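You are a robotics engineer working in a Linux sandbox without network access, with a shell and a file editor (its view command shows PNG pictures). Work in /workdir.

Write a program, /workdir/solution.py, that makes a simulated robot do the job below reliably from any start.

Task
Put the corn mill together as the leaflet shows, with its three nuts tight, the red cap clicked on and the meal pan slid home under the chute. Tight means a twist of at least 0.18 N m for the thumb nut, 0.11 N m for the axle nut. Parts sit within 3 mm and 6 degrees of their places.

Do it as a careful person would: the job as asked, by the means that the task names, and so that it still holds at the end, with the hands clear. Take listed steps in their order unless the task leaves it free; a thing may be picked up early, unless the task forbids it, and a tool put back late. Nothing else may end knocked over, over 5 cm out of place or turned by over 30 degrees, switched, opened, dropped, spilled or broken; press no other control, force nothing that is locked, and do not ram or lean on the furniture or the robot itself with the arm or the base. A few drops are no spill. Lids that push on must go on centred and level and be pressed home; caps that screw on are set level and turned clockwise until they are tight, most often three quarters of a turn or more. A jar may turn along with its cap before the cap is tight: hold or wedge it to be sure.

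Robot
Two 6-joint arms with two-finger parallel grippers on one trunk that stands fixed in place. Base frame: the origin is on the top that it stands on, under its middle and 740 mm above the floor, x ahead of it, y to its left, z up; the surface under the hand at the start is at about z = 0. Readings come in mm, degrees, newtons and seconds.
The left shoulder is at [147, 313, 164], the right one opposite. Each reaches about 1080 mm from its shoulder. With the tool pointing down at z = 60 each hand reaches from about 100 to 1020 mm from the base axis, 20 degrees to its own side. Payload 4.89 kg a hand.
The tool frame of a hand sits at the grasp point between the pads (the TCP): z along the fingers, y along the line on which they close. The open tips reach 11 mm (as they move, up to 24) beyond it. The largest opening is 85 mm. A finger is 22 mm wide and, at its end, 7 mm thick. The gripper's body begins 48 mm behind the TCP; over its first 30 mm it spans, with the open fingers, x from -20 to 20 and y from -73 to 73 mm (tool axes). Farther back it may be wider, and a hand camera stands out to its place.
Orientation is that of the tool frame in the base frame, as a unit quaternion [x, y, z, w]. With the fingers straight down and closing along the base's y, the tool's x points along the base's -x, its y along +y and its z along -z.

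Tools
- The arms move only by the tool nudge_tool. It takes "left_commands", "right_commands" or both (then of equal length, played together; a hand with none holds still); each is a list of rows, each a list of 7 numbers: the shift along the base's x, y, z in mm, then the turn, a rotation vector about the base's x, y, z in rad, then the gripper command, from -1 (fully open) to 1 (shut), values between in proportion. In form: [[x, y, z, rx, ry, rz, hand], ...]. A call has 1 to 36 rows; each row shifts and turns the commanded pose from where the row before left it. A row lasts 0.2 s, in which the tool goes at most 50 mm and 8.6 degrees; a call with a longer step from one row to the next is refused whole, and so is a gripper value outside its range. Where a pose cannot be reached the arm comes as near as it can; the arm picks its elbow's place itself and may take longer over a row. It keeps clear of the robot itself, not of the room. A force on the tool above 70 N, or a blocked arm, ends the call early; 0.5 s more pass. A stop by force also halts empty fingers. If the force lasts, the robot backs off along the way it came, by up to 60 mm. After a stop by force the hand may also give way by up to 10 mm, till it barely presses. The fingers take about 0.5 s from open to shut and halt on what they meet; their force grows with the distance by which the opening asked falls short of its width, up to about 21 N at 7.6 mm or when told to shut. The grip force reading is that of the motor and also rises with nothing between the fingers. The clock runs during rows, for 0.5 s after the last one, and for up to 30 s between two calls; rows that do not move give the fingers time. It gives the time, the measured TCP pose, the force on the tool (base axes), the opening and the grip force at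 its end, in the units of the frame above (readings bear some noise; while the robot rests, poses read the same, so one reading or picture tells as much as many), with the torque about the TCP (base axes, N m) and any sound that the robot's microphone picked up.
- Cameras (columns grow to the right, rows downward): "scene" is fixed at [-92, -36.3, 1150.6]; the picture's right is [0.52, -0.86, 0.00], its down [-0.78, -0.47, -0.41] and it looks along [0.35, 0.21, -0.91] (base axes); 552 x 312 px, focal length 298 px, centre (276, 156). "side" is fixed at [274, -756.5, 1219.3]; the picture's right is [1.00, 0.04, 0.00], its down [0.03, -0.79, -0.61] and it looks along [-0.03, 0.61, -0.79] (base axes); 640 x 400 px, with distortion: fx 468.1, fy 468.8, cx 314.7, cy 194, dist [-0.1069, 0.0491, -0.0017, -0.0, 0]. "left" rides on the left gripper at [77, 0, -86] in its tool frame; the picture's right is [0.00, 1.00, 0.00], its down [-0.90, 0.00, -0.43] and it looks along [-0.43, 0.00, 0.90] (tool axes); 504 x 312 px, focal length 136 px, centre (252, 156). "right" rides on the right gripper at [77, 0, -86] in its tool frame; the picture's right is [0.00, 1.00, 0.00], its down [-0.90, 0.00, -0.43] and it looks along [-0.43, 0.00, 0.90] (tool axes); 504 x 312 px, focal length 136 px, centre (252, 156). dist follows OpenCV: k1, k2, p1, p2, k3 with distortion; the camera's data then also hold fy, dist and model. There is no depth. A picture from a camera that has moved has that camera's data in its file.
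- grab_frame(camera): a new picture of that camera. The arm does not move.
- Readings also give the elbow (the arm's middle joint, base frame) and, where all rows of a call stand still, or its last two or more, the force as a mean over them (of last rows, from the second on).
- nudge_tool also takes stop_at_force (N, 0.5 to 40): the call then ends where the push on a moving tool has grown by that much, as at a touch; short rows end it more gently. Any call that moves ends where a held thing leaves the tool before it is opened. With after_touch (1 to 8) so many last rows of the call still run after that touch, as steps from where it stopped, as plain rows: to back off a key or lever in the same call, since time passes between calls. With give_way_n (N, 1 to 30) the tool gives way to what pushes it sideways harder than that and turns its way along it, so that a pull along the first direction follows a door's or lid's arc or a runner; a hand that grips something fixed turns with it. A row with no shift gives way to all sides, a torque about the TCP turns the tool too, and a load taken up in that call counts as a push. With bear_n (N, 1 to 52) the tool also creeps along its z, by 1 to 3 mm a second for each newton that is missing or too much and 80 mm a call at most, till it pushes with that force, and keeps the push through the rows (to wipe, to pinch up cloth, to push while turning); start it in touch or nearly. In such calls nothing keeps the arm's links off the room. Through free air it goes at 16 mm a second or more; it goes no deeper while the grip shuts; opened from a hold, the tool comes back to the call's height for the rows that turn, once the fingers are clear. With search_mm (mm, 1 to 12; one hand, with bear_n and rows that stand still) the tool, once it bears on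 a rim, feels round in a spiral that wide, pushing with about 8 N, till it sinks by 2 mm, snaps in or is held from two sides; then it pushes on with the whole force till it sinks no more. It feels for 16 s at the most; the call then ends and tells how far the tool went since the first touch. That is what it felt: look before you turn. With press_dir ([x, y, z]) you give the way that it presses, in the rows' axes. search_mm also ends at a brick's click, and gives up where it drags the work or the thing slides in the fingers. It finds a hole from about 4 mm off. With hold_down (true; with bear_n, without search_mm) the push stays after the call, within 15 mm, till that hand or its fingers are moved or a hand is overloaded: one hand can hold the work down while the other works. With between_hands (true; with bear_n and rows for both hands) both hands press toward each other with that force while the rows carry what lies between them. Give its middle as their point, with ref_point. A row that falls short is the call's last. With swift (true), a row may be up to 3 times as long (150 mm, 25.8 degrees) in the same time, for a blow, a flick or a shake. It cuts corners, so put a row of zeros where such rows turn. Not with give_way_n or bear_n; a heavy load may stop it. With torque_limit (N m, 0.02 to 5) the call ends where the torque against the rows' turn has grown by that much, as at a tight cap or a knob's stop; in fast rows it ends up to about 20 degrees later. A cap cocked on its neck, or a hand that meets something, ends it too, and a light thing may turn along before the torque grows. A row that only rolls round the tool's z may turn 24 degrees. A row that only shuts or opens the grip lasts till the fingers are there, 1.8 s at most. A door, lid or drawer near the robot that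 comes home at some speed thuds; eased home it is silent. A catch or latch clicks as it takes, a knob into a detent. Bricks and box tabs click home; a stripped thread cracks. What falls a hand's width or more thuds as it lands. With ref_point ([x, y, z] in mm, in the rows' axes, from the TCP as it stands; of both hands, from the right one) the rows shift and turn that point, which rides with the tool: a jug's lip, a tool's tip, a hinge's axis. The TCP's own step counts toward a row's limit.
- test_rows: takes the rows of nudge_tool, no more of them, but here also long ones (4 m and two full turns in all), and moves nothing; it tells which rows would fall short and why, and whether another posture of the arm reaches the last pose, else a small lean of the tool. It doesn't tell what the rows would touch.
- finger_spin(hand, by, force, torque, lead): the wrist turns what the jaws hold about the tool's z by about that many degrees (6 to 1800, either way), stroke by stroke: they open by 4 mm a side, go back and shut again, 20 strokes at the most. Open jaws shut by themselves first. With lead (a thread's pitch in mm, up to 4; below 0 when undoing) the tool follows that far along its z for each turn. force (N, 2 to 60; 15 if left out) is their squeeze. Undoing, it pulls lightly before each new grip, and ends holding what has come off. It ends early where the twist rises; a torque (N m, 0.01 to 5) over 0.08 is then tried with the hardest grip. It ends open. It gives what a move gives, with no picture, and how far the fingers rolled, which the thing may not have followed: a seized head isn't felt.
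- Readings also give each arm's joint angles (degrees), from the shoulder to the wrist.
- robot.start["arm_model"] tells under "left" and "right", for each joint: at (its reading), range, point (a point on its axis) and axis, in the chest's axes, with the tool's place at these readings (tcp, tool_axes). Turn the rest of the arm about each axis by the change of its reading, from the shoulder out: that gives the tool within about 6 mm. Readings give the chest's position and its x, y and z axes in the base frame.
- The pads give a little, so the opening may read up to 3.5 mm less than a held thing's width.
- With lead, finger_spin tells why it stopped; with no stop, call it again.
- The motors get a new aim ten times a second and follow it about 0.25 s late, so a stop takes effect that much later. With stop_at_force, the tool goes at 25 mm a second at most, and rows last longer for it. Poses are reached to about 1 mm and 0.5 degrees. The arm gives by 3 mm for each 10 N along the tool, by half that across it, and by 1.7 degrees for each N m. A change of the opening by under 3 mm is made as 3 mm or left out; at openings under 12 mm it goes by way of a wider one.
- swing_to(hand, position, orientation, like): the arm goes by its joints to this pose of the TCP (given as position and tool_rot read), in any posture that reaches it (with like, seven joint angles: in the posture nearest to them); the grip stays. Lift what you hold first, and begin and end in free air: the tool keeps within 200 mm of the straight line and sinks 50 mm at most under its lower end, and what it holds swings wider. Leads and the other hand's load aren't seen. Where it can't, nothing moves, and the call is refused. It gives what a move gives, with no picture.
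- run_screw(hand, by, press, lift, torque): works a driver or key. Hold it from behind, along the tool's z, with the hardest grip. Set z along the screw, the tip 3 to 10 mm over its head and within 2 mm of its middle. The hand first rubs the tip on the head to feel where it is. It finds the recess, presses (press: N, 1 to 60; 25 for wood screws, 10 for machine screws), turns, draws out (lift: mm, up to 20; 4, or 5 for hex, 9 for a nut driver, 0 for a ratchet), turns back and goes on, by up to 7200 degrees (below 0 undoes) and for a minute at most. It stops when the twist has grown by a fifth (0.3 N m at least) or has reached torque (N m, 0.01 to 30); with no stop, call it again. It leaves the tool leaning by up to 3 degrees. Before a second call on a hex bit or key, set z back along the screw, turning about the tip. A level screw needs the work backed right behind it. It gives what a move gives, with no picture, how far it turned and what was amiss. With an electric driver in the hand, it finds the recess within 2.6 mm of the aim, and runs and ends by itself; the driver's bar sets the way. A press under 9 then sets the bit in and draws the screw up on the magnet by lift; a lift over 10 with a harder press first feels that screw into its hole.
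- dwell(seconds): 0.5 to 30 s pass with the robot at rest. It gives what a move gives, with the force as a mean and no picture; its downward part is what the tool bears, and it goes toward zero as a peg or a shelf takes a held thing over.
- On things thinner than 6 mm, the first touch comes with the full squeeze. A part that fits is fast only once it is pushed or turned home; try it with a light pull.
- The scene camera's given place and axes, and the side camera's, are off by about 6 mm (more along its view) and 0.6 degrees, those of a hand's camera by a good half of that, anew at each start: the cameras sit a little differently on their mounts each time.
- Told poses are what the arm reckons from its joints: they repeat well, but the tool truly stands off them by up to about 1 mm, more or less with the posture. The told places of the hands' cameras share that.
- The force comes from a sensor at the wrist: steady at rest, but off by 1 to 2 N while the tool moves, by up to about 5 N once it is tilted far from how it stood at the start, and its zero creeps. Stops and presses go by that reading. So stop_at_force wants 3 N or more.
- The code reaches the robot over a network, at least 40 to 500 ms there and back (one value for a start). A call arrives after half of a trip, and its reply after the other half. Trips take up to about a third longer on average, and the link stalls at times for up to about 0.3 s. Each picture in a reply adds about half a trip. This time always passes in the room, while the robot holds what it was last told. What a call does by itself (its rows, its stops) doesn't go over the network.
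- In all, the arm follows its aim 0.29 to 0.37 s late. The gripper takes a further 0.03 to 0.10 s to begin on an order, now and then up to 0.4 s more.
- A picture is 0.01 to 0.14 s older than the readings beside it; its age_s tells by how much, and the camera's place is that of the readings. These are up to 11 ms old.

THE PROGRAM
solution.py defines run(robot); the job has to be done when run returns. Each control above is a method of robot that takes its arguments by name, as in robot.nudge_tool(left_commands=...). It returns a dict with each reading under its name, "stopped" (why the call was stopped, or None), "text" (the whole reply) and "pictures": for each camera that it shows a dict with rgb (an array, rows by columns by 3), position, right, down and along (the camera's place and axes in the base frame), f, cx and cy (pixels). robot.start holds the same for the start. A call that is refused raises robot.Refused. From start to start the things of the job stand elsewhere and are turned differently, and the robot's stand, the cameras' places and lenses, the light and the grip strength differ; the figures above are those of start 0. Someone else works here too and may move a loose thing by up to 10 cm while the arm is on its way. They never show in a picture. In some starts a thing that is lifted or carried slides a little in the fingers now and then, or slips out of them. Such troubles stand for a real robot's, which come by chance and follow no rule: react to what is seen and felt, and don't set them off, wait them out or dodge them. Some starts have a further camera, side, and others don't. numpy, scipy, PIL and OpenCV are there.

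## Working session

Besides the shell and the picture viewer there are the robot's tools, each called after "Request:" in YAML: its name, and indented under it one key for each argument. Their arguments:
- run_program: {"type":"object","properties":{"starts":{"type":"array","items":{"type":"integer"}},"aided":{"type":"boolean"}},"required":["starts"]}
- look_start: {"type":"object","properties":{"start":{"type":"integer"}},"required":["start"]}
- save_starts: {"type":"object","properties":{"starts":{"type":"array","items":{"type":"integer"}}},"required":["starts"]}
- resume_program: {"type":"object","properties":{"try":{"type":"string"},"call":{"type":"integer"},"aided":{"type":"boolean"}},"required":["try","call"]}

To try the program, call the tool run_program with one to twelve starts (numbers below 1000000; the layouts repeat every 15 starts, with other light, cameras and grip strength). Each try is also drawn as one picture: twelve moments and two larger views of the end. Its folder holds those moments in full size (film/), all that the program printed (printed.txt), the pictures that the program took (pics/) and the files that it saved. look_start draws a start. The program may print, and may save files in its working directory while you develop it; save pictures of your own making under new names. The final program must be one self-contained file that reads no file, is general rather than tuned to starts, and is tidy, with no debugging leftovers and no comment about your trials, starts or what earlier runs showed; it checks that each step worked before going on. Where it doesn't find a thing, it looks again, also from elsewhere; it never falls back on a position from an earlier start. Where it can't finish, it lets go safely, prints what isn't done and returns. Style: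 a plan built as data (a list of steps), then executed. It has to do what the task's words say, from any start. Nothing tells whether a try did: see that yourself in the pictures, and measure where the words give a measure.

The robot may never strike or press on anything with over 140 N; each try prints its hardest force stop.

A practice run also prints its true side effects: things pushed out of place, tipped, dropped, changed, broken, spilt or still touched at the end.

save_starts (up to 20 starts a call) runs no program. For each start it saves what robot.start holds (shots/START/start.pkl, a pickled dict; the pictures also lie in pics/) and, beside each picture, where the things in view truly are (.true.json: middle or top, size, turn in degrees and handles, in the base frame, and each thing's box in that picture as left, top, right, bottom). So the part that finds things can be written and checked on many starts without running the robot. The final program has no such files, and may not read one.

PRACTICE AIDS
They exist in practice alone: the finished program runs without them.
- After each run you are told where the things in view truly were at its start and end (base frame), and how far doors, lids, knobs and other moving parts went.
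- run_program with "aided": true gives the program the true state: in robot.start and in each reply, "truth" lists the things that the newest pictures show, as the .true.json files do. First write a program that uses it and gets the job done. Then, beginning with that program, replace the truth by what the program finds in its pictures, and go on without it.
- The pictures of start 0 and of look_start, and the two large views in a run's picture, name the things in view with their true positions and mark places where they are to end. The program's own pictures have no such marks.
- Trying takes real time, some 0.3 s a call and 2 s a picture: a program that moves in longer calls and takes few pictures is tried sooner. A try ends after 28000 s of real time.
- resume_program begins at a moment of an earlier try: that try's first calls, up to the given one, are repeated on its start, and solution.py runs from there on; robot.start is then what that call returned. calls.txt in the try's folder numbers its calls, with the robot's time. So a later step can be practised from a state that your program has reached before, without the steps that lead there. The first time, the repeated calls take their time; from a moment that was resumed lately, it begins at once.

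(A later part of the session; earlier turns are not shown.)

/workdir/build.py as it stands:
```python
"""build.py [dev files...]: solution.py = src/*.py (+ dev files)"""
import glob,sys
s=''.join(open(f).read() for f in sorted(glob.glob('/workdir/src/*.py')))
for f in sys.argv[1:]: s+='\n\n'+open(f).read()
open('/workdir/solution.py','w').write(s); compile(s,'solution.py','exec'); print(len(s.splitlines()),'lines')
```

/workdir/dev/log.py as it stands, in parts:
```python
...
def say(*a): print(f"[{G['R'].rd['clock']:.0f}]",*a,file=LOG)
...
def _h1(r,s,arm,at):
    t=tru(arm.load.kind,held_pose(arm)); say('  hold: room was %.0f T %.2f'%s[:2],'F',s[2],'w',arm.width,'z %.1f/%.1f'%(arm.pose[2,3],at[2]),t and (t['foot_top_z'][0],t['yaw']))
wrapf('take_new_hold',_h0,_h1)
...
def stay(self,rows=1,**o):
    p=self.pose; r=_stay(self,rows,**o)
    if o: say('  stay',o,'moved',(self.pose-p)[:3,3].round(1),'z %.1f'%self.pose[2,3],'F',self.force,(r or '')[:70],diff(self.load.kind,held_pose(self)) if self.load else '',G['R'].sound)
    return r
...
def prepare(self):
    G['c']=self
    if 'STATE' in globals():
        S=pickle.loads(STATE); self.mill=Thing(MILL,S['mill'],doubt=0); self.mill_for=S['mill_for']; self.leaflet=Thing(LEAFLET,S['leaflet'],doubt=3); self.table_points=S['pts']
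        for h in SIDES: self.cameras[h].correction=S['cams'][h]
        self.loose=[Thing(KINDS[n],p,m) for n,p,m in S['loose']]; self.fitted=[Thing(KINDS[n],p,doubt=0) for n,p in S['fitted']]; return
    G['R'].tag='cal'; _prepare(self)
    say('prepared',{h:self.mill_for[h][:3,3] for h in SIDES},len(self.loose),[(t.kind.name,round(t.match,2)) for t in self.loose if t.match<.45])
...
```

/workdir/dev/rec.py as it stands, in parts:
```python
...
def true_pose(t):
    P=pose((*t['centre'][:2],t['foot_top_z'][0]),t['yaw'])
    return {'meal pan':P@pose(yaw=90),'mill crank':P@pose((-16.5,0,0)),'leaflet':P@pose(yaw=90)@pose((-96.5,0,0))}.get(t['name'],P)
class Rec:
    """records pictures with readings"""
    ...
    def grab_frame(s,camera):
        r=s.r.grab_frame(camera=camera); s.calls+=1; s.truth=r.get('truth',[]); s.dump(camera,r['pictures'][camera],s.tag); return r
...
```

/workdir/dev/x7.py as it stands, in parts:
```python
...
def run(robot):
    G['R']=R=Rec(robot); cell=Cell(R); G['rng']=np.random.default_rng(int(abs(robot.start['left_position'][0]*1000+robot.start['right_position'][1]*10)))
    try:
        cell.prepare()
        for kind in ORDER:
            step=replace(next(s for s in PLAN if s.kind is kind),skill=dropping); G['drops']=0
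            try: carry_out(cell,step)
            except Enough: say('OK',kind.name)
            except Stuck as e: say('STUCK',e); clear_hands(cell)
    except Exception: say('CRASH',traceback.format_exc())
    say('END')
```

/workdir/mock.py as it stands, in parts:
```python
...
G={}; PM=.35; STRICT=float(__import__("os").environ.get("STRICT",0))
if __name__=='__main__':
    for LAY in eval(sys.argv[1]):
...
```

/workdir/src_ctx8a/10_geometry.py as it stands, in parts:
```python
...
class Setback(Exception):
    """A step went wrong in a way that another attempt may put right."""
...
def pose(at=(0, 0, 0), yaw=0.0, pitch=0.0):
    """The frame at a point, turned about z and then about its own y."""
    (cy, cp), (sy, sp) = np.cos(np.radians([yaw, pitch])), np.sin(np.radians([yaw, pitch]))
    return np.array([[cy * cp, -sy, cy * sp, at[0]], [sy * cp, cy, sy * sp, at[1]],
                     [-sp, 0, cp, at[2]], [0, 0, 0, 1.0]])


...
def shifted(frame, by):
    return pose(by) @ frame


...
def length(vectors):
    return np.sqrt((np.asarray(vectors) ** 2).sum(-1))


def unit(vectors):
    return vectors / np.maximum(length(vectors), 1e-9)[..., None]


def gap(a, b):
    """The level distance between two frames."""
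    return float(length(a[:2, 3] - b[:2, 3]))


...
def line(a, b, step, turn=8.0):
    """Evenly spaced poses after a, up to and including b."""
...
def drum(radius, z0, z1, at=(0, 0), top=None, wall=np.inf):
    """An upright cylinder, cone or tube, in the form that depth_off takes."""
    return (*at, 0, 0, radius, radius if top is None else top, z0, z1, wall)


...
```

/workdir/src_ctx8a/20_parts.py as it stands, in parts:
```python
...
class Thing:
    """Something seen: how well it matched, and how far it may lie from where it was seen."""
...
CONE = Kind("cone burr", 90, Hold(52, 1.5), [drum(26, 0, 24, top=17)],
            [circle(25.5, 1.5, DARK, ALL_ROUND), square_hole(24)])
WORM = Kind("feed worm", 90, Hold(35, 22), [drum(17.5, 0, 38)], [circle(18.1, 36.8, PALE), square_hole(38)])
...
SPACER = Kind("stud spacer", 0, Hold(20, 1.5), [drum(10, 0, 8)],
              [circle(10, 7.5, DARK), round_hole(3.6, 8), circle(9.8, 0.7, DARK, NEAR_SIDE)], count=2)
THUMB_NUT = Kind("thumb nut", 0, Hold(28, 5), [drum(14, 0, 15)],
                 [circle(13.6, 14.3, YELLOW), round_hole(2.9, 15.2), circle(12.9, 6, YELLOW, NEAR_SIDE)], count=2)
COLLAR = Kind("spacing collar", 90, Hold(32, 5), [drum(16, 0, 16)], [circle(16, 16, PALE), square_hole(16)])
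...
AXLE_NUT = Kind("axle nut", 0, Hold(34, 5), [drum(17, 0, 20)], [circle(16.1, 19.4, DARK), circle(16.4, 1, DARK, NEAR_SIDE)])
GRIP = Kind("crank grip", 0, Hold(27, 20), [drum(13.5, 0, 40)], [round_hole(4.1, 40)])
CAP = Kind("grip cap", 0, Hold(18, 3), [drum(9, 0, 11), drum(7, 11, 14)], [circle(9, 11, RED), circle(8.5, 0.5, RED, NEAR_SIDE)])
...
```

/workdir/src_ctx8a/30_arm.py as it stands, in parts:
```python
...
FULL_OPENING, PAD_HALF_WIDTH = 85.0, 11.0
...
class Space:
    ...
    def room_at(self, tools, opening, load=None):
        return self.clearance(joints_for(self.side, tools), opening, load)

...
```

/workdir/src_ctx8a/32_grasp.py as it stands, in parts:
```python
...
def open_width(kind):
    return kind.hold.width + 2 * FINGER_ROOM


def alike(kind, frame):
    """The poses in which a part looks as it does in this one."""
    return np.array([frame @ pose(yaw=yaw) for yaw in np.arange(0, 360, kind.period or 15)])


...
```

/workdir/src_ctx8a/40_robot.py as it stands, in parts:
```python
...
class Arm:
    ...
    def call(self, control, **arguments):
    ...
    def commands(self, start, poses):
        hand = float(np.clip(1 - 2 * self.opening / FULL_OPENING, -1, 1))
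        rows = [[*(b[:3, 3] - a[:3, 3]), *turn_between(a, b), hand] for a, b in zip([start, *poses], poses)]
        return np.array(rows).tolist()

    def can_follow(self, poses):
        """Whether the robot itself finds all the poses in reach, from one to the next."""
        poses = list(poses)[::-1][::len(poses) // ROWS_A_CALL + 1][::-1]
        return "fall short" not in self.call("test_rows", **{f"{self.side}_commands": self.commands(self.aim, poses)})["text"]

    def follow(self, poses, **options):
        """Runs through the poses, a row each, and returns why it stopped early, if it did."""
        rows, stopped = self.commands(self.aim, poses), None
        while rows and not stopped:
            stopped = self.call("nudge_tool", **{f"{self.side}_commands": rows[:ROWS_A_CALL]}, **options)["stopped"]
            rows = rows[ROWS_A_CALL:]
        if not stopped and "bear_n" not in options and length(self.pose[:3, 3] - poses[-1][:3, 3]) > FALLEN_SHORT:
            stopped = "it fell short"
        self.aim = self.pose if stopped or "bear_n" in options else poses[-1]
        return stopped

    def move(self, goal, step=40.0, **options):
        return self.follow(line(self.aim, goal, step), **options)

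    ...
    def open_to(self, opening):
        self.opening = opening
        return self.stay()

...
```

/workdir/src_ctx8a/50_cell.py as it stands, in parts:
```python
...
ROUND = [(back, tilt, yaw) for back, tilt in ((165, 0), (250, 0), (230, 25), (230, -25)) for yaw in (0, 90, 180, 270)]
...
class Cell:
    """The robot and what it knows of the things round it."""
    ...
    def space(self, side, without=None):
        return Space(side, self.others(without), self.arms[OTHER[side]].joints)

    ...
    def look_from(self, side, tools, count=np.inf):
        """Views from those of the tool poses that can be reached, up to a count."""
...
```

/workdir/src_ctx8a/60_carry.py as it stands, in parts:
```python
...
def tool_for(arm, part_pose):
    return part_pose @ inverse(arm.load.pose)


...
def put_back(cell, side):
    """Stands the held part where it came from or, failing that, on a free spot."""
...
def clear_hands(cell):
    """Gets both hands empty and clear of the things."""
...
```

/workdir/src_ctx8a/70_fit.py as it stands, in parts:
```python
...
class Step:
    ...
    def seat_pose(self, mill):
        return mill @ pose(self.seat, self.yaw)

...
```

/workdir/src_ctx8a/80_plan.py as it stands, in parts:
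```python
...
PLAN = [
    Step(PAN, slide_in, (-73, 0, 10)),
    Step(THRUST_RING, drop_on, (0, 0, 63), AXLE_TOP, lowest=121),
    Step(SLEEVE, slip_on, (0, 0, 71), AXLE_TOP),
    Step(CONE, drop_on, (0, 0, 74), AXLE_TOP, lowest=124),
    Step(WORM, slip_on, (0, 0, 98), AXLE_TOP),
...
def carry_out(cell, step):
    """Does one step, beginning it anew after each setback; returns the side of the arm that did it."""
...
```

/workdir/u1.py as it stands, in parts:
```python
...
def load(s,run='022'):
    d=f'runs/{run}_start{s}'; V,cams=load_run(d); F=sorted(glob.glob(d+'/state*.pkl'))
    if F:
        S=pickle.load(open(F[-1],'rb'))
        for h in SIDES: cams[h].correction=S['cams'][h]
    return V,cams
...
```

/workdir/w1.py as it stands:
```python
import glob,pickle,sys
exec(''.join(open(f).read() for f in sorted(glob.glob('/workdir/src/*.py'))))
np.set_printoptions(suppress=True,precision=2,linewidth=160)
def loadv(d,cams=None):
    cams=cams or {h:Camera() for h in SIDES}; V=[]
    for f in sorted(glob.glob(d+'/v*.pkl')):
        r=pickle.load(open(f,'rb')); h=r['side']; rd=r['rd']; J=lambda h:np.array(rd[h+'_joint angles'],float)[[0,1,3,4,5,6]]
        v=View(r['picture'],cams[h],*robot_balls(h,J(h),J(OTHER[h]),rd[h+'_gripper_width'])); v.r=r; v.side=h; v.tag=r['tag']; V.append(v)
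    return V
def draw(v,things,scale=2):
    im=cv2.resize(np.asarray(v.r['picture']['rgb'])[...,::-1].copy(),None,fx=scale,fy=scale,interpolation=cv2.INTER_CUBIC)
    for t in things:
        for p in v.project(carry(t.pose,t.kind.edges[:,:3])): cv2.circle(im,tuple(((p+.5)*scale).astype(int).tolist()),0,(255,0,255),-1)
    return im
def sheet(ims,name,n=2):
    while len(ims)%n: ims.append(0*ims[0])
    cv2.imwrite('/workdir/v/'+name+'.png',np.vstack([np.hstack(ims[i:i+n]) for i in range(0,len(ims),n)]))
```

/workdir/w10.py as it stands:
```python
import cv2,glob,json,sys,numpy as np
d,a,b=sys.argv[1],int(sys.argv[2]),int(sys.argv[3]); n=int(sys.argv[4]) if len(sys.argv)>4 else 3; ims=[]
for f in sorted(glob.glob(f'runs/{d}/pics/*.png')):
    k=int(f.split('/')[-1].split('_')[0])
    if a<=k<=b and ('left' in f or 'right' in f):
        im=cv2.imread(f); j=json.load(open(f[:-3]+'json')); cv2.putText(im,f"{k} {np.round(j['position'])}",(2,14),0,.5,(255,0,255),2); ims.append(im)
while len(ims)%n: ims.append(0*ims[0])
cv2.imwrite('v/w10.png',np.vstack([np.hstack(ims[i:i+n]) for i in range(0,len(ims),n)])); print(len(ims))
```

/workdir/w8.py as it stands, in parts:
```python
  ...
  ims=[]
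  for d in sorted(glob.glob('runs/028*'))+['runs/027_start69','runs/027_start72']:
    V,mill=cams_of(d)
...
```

View /workdir/v/w10.png

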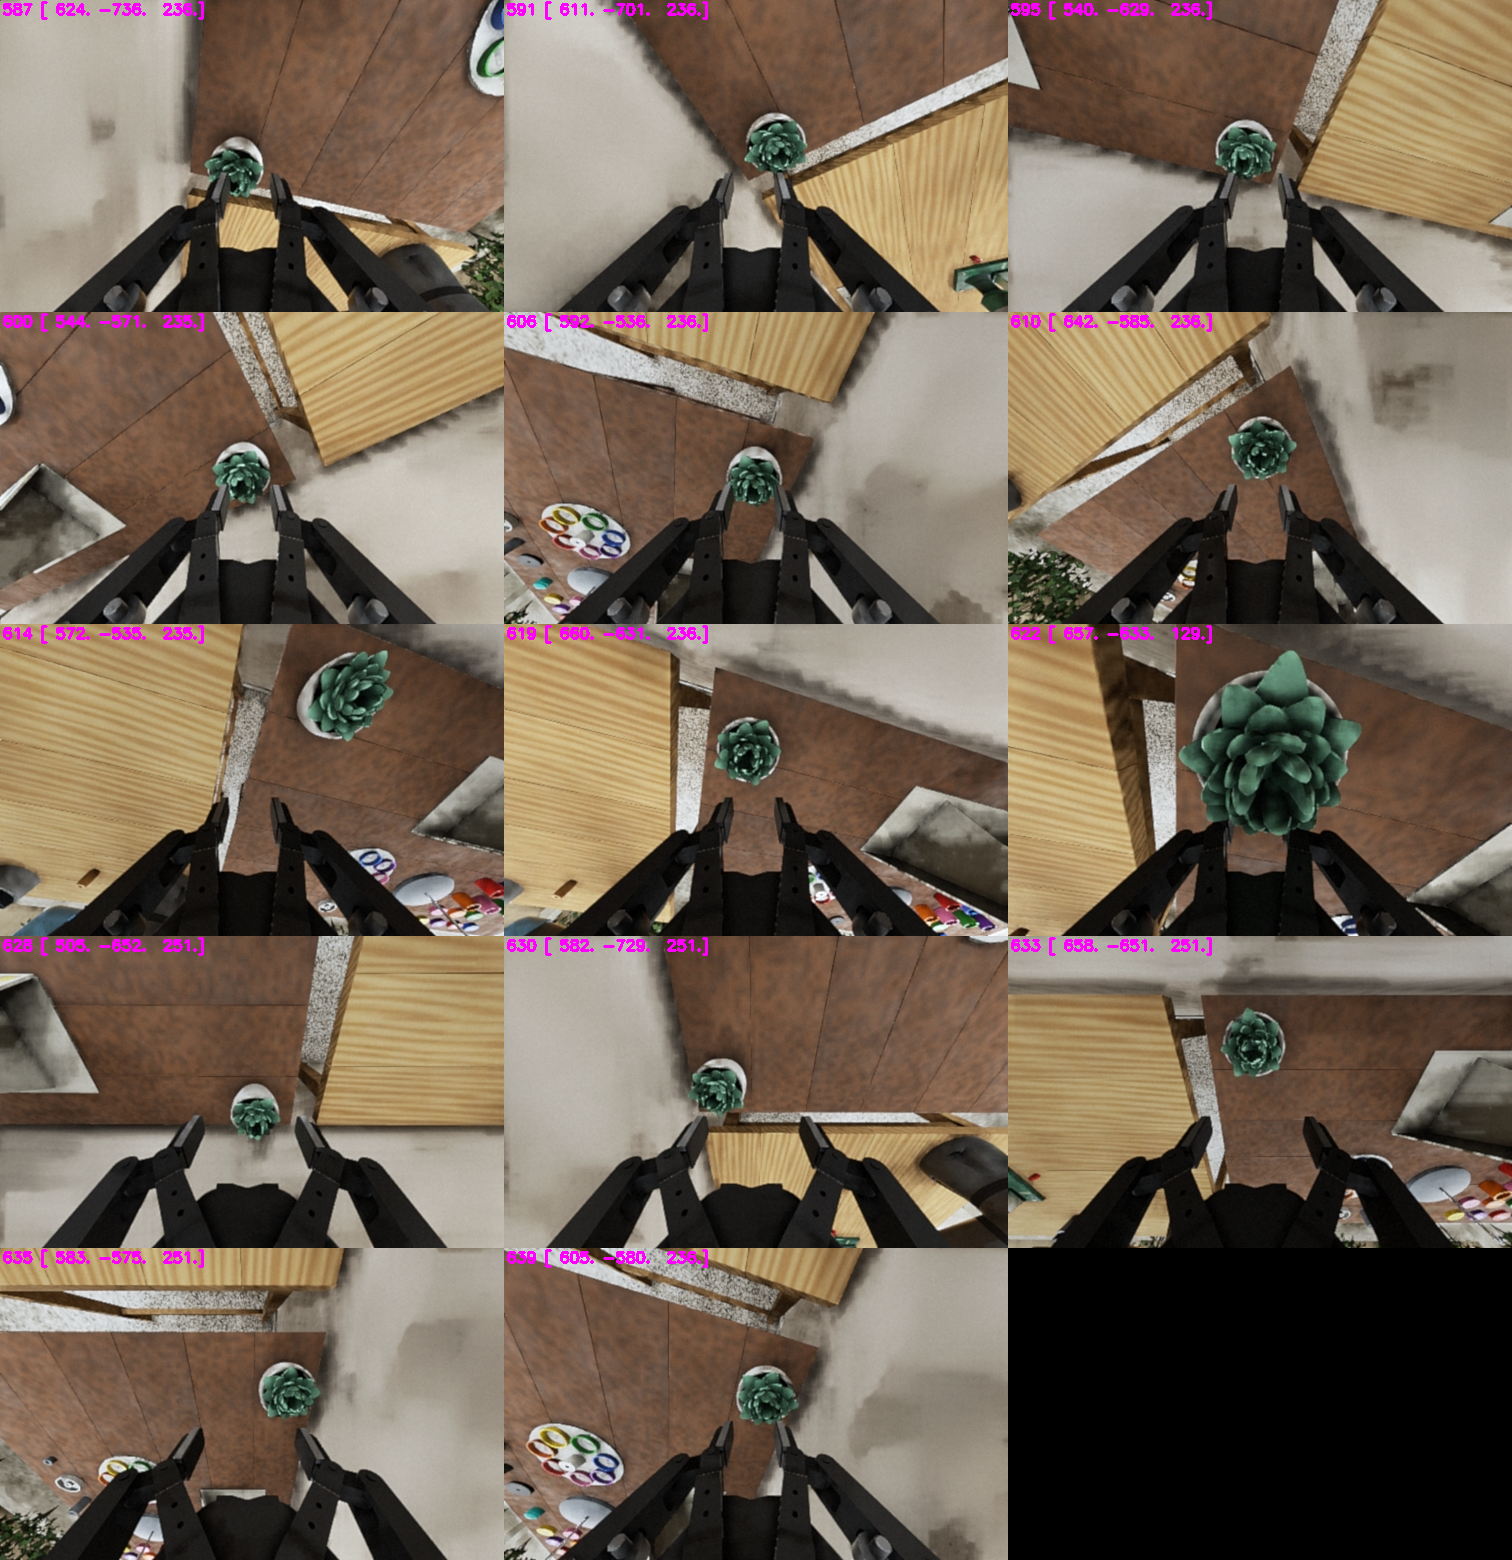

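```bash
cd /workdir && ls runs/031_start139/pics | grep png | tail -48 | tr '\n' ' '; python w10.py 031_start139 $(ls runs/031_start139/pics | grep png | tail -34 | head -1 | cut -d_ -f1) 9999 4; python - <<'E'
import cv2
im=cv2.imread('/workdir/v/w10.png'); cv2.imwrite('/workdir/v/w10.png',cv2.resize(im[:312*6],None,fx=.8,fy=.8,interpolation=cv2.INTER_AREA))
E
```

```text
552_left.png 555_left.png 559_left.png 561_left.png 572_left.png 575_left.png 578_left.png 580_left.png 678_left.png 681_left.png 687_left.png 689_left.png 693_left.png 695_left.png 698_left.png 700_left.png 702_left.png 704_left.png 706_left.png 709_right.png 711_right.png 713_right.png 715_right.png 717_right.png 721_right.png 725_right.png 729_right.png 734_right.png 739_left.png 743_left.png 748_right.png 751_right.png 756_right.png 759_right.png 761_right.png 763_right.png 765_right.png 769_left.png 771_left.png 773_left.png 775_left.png 777_left.png 780_right.png 782_right.png 784_right.png 786_right.png 788_right.png 793_left.png 36
```

View /workdir/v/w10.png

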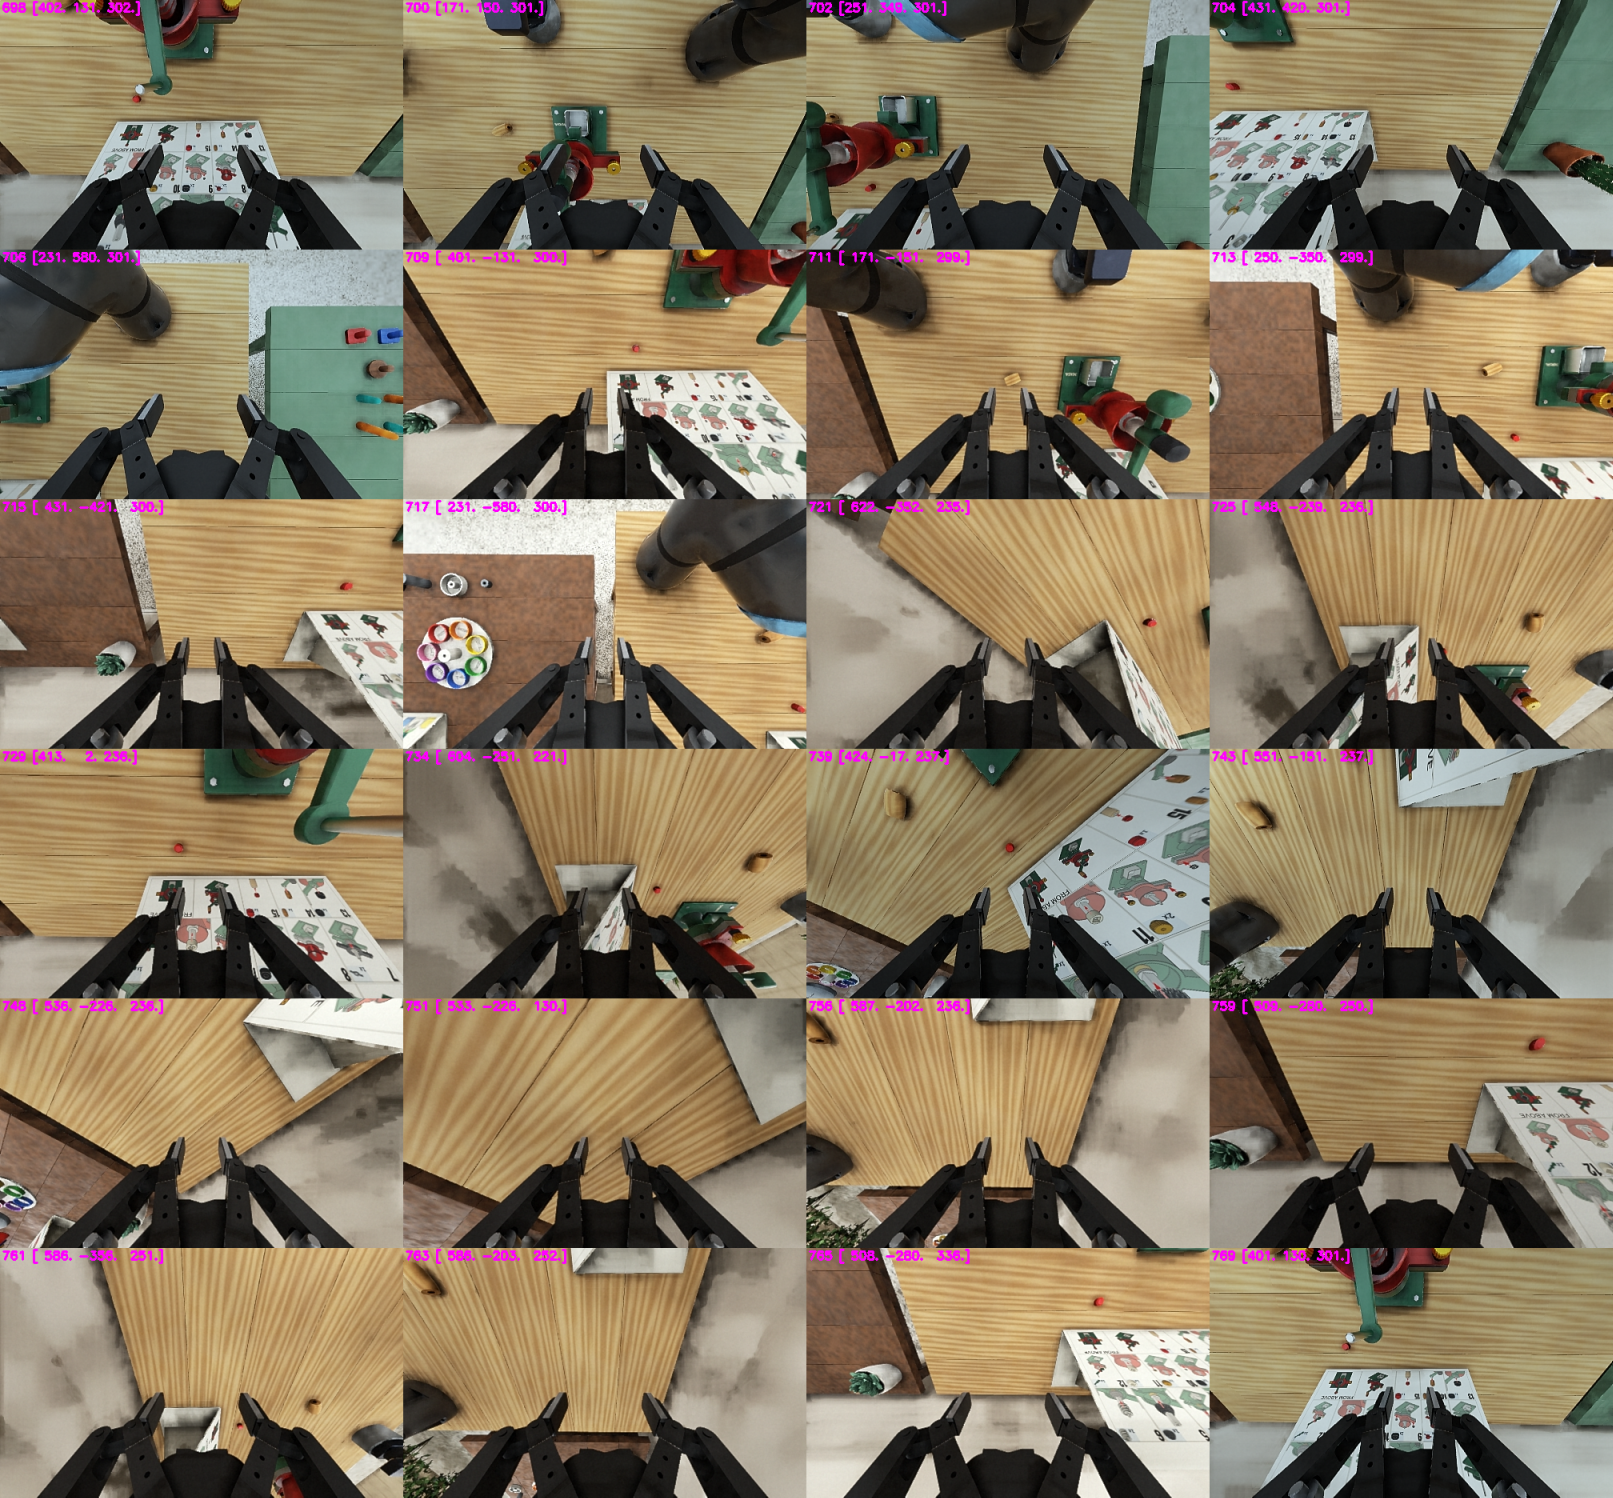

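```bash
cd /workdir && cat > w11.py <<'E'
exec(open('w1.py').read())
def gather(name,dirs,cond,per=2,far=330):
    out=[]
    for d in dirs:
        got=[]
        for f in sorted(glob.glob(d+'/v*.pkl')):
            r=pickle.load(open(f,'rb')); T=[t for t in r['truth'] if t['name']==name and cond(t)]
            if not T: continue
            p=r['picture']; c=np.array(T[0]['centre'])-p['position']; z=c@p['along']
            if z<=0 or length(c)>far or -unit(c)[2]<.8: continue
            u=(p['cx']+p['f']*(c@p['right'])/z,p['cy']+p['f']*(c@p['down'])/z)
            if not(30<u[0]<470 and 25<u[1]<165): continue
            got.append((r,T[0],u,z,d))
        out+=got[::max(len(got)//per,1)][:per]
    return out
def tiles(items,span,px=130):
    ims=[]
    for r,t,u,z,d in items:
        p=r['picture']; rgb=np.asarray(p['rgb'],np.float32); R,G,B=np.moveaxis(rgb,-1,0)
        wood=(R>1.03*G)&(R<1.4*G)&(G>1.12*B)&(G<2*B)&(G>60); n=cv2.GaussianBlur((rgb/np.median(rgb[wood],0)).astype(np.float32),(0,0),.5)
        c=cv2.resize(cv2.getRectSubPix(n,(int(span*p['f']/z),)*2,tuple(map(float,u))),(px,px),interpolation=cv2.INTER_CUBIC); L=np.log(np.maximum(c,.02))
        g=lambda a:np.repeat(np.clip(128+a,0,255).astype(np.uint8)[...,None],3,2)
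        im=np.vstack([np.clip(c[...,::-1]*[110,160,195],0,255).astype(np.uint8),g(500*(L[...,0]-L[...,2])),g(1200*(L[...,0]-L[...,1])),g(1500*(L[...,0]-1.45*L[...,1]+.45*L[...,2]))])
        cv2.putText(im,d[-3:],(2,12),0,.45,(255,255,255),1); ims.append(im)
    return ims
if __name__=='__main__':
    a=gather('crank grip',sorted(glob.glob('runs/028*')),lambda t:t['tilt']>60,2)[:12]
    b=gather('crank grip',sorted(glob.glob('runs/030*')),lambda t:t['tilt']<5 and t['centre'][2]<25,1)[:12]
    sheet(tiles(a,90)+tiles(b,90),'w11',12)
E
python w11.py
```

```text
(no output)
```

View /workdir/v/w11.png

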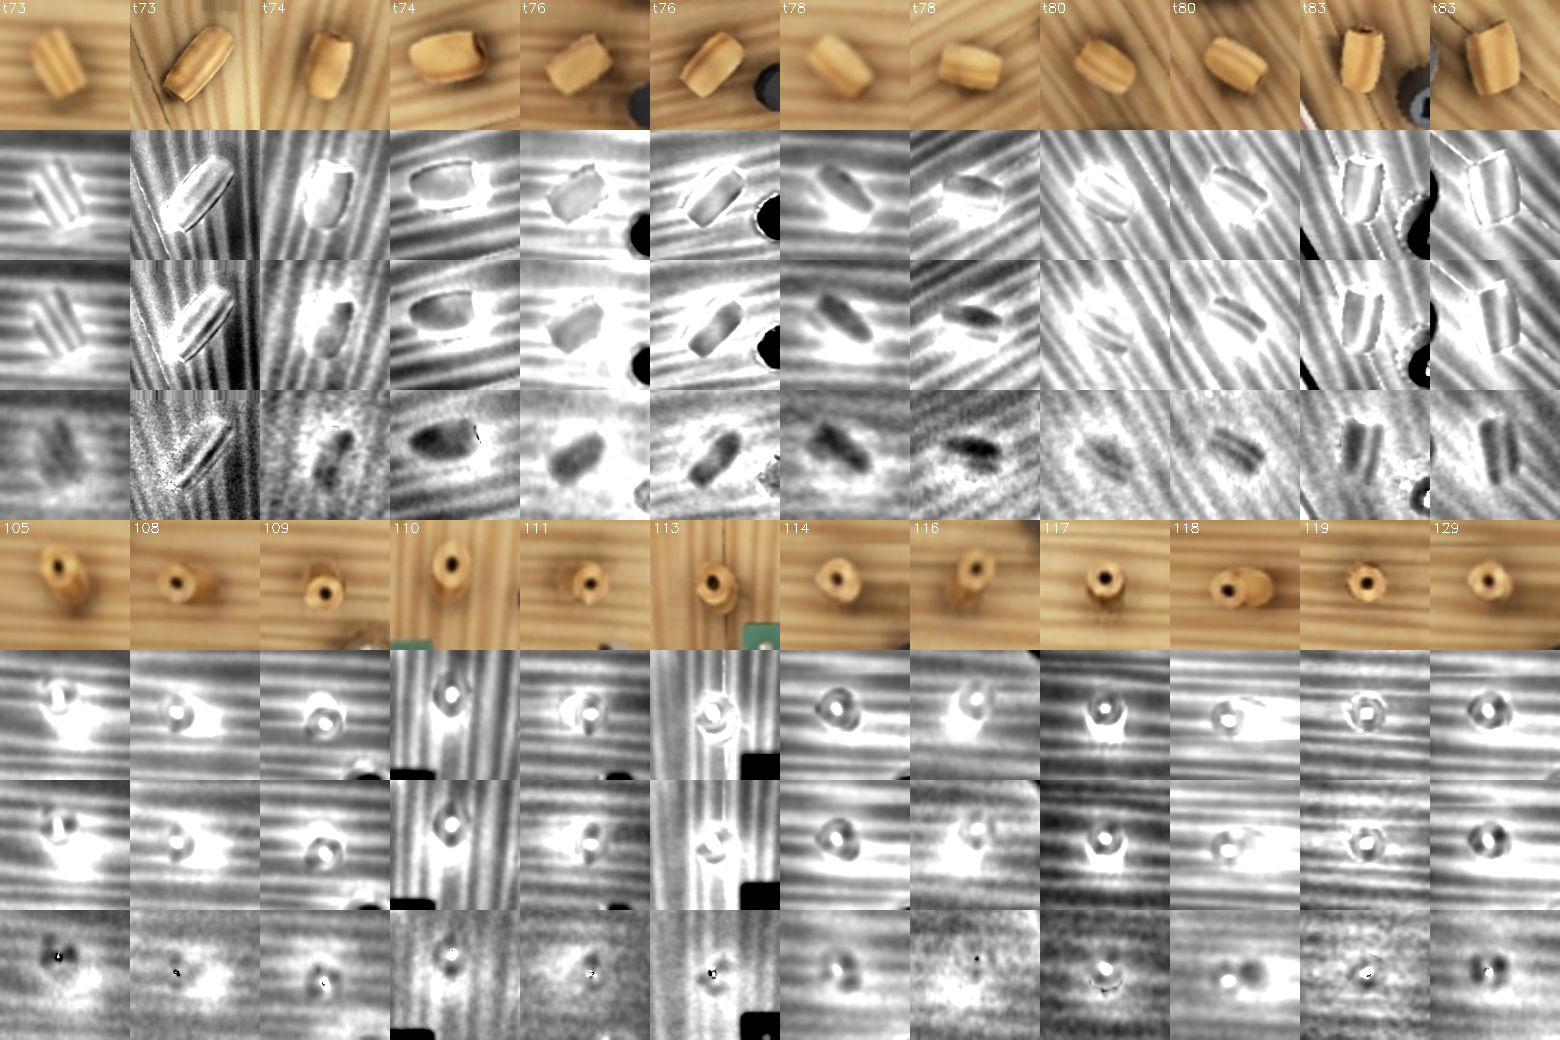

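```bash
cd /workdir && cat > dev/x8.py <<'E'
class Enough(Exception): pass
def truth_near(kind,at):
    T=[t for t in G['R'].truth if t['name']==kind.name]
    return min(T,key=lambda t:length(np.array(t['centre'][:2])-at[:2])) if T else None
def pictures_of(cell,side,kind,t):
    G['R'].tag='lying '+kind.name; c=t['centre'][:2]; cell.arms[side].open_to(FULL_OPENING)
    cell.look_from(side,[pose((*c,0),yaw,180+tilt)@pose((0,0,-back)) for back,tilt,yaw in ROUND],4)
    cell.arms[side].open_to(open_width(kind)); G['R'].tag='close '+kind.name
    y0=G['rng'].uniform(0,90)
    cell.look_from(side,[pose((*c,t['foot_top_z'][1]+28),y0+yaw,180) for yaw in (0,90,180,270)],1)
    cell.look_from(side,[pose((*c,10),y0+yaw,180+45)@pose((0,0,-110)) for yaw in (0,90,180,270)],1)
    cell.look_from(side,[pose((*c,160),y0+yaw,180) for yaw in (0,90,180,270)],1)
def dropping(cell,side,step):
    arm=cell.arms[side]; kind=step.kind; G['drops']+=1
    seats,shifts=alike(kind,step.seat_pose(cell.mill.pose)),step.shifts(cell.mill.pose)
    paths=[p for p in (cell.path(side,shifted(tool_for(arm,s),shifts[-1])) for s in seats[::max(len(seats)//4,1)]) if p is not None]
    path=list(min(paths,key=len)); k=min(int(G['rng'].choice(ROWS)),len(path)//2)
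    while k and gap(path[k],cell.mill.pose)<190: k-=1
    forced=G['drops']>DROPS
    if forced:
        k=0; tilts=[arm.aim@pose(pitch=a) for a in (55,-55,40,-40)]; ok=[P for P in tilts if cell.space(side).room_at(np.array(line(arm.aim,P,30)),arm.width).min()>5]
        if not ok: put_back(cell,side); raise Enough
        arm.move(ok[0]); path=[arm.aim]*4
    rows=arm.commands(arm.aim,path[:k+4]); hand=1-2*(kind.hold.width+4)/85
    for r in rows[k:]: r[6]=hand
    arm.call('nudge_tool',**{side+'_commands':rows}); arm.aim=arm.pose; arm.load=None; arm.open_to(FULL_OPENING); arm.stay(4)
    at=path[k][:3,3]; G['R'].tag='after'; G['R'].grab_frame('scene') if 0 else None
    cell.look_from(side,[pose((*at[:2],260),yaw,180) for yaw in (0,90,180,270)],1)
    t=truth_near(kind,at)
    if t is None or length(np.array(t['centre'][:2])-at[:2])>260:
        cell.look_from(side,[pose((*at[:2],260),yaw,180) for yaw in (180,270,90)],1); t=truth_near(kind,at)
    say('DROP',kind.name,'forced' if forced else 'natural','row',k,'at',at.round(),t and (t['centre'],t['yaw'],t['tilt']))
    if t is None: raise Enough
    if t['tilt']>8 or t['foot_top_z'][0]>3:
        cell.loose.append(Thing(replace(SPACER,name='junk',solids=[drum(kind.radius+8,0,max(t['foot_top_z'][1],9))]),pose((*t['centre'][:2],0))))
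        pictures_of(cell,side,kind,t); raise Enough
    cell.loose.append(Thing(kind,true_pose(t)))
    if forced: raise Enough
    raise Setback('dropped')
def run(robot):
    G['R']=R=Rec(robot); cell=Cell(R); G['rng']=np.random.default_rng(int(abs(robot.start['left_position'][0]*1000+robot.start['right_position'][1]*10)))
    try:
        G['c']=cell; cell.prepare()
        for kind in ORDER:
            step=replace(next(s for s in PLAN if s.kind is kind),skill=dropping); G['drops']=0
            try: carry_out(cell,step)
            except Enough: cell.lost.clear()
            except (Stuck,Setback) as e: say('STUCK',e); cell.lost.clear(); clear_hands(cell)
    except Exception: say('CRASH',traceback.format_exc())
    say('END')
DROPS=3; ROWS=[0,1,2,3]; ORDER=[AXLE_NUT,CONE,CAP,WORM,COLLAR,THUMB_NUT,GRIP]
E
python build.py dev/rec.py dev/log.py dev/x8.py
```

```text
2011 lines
```

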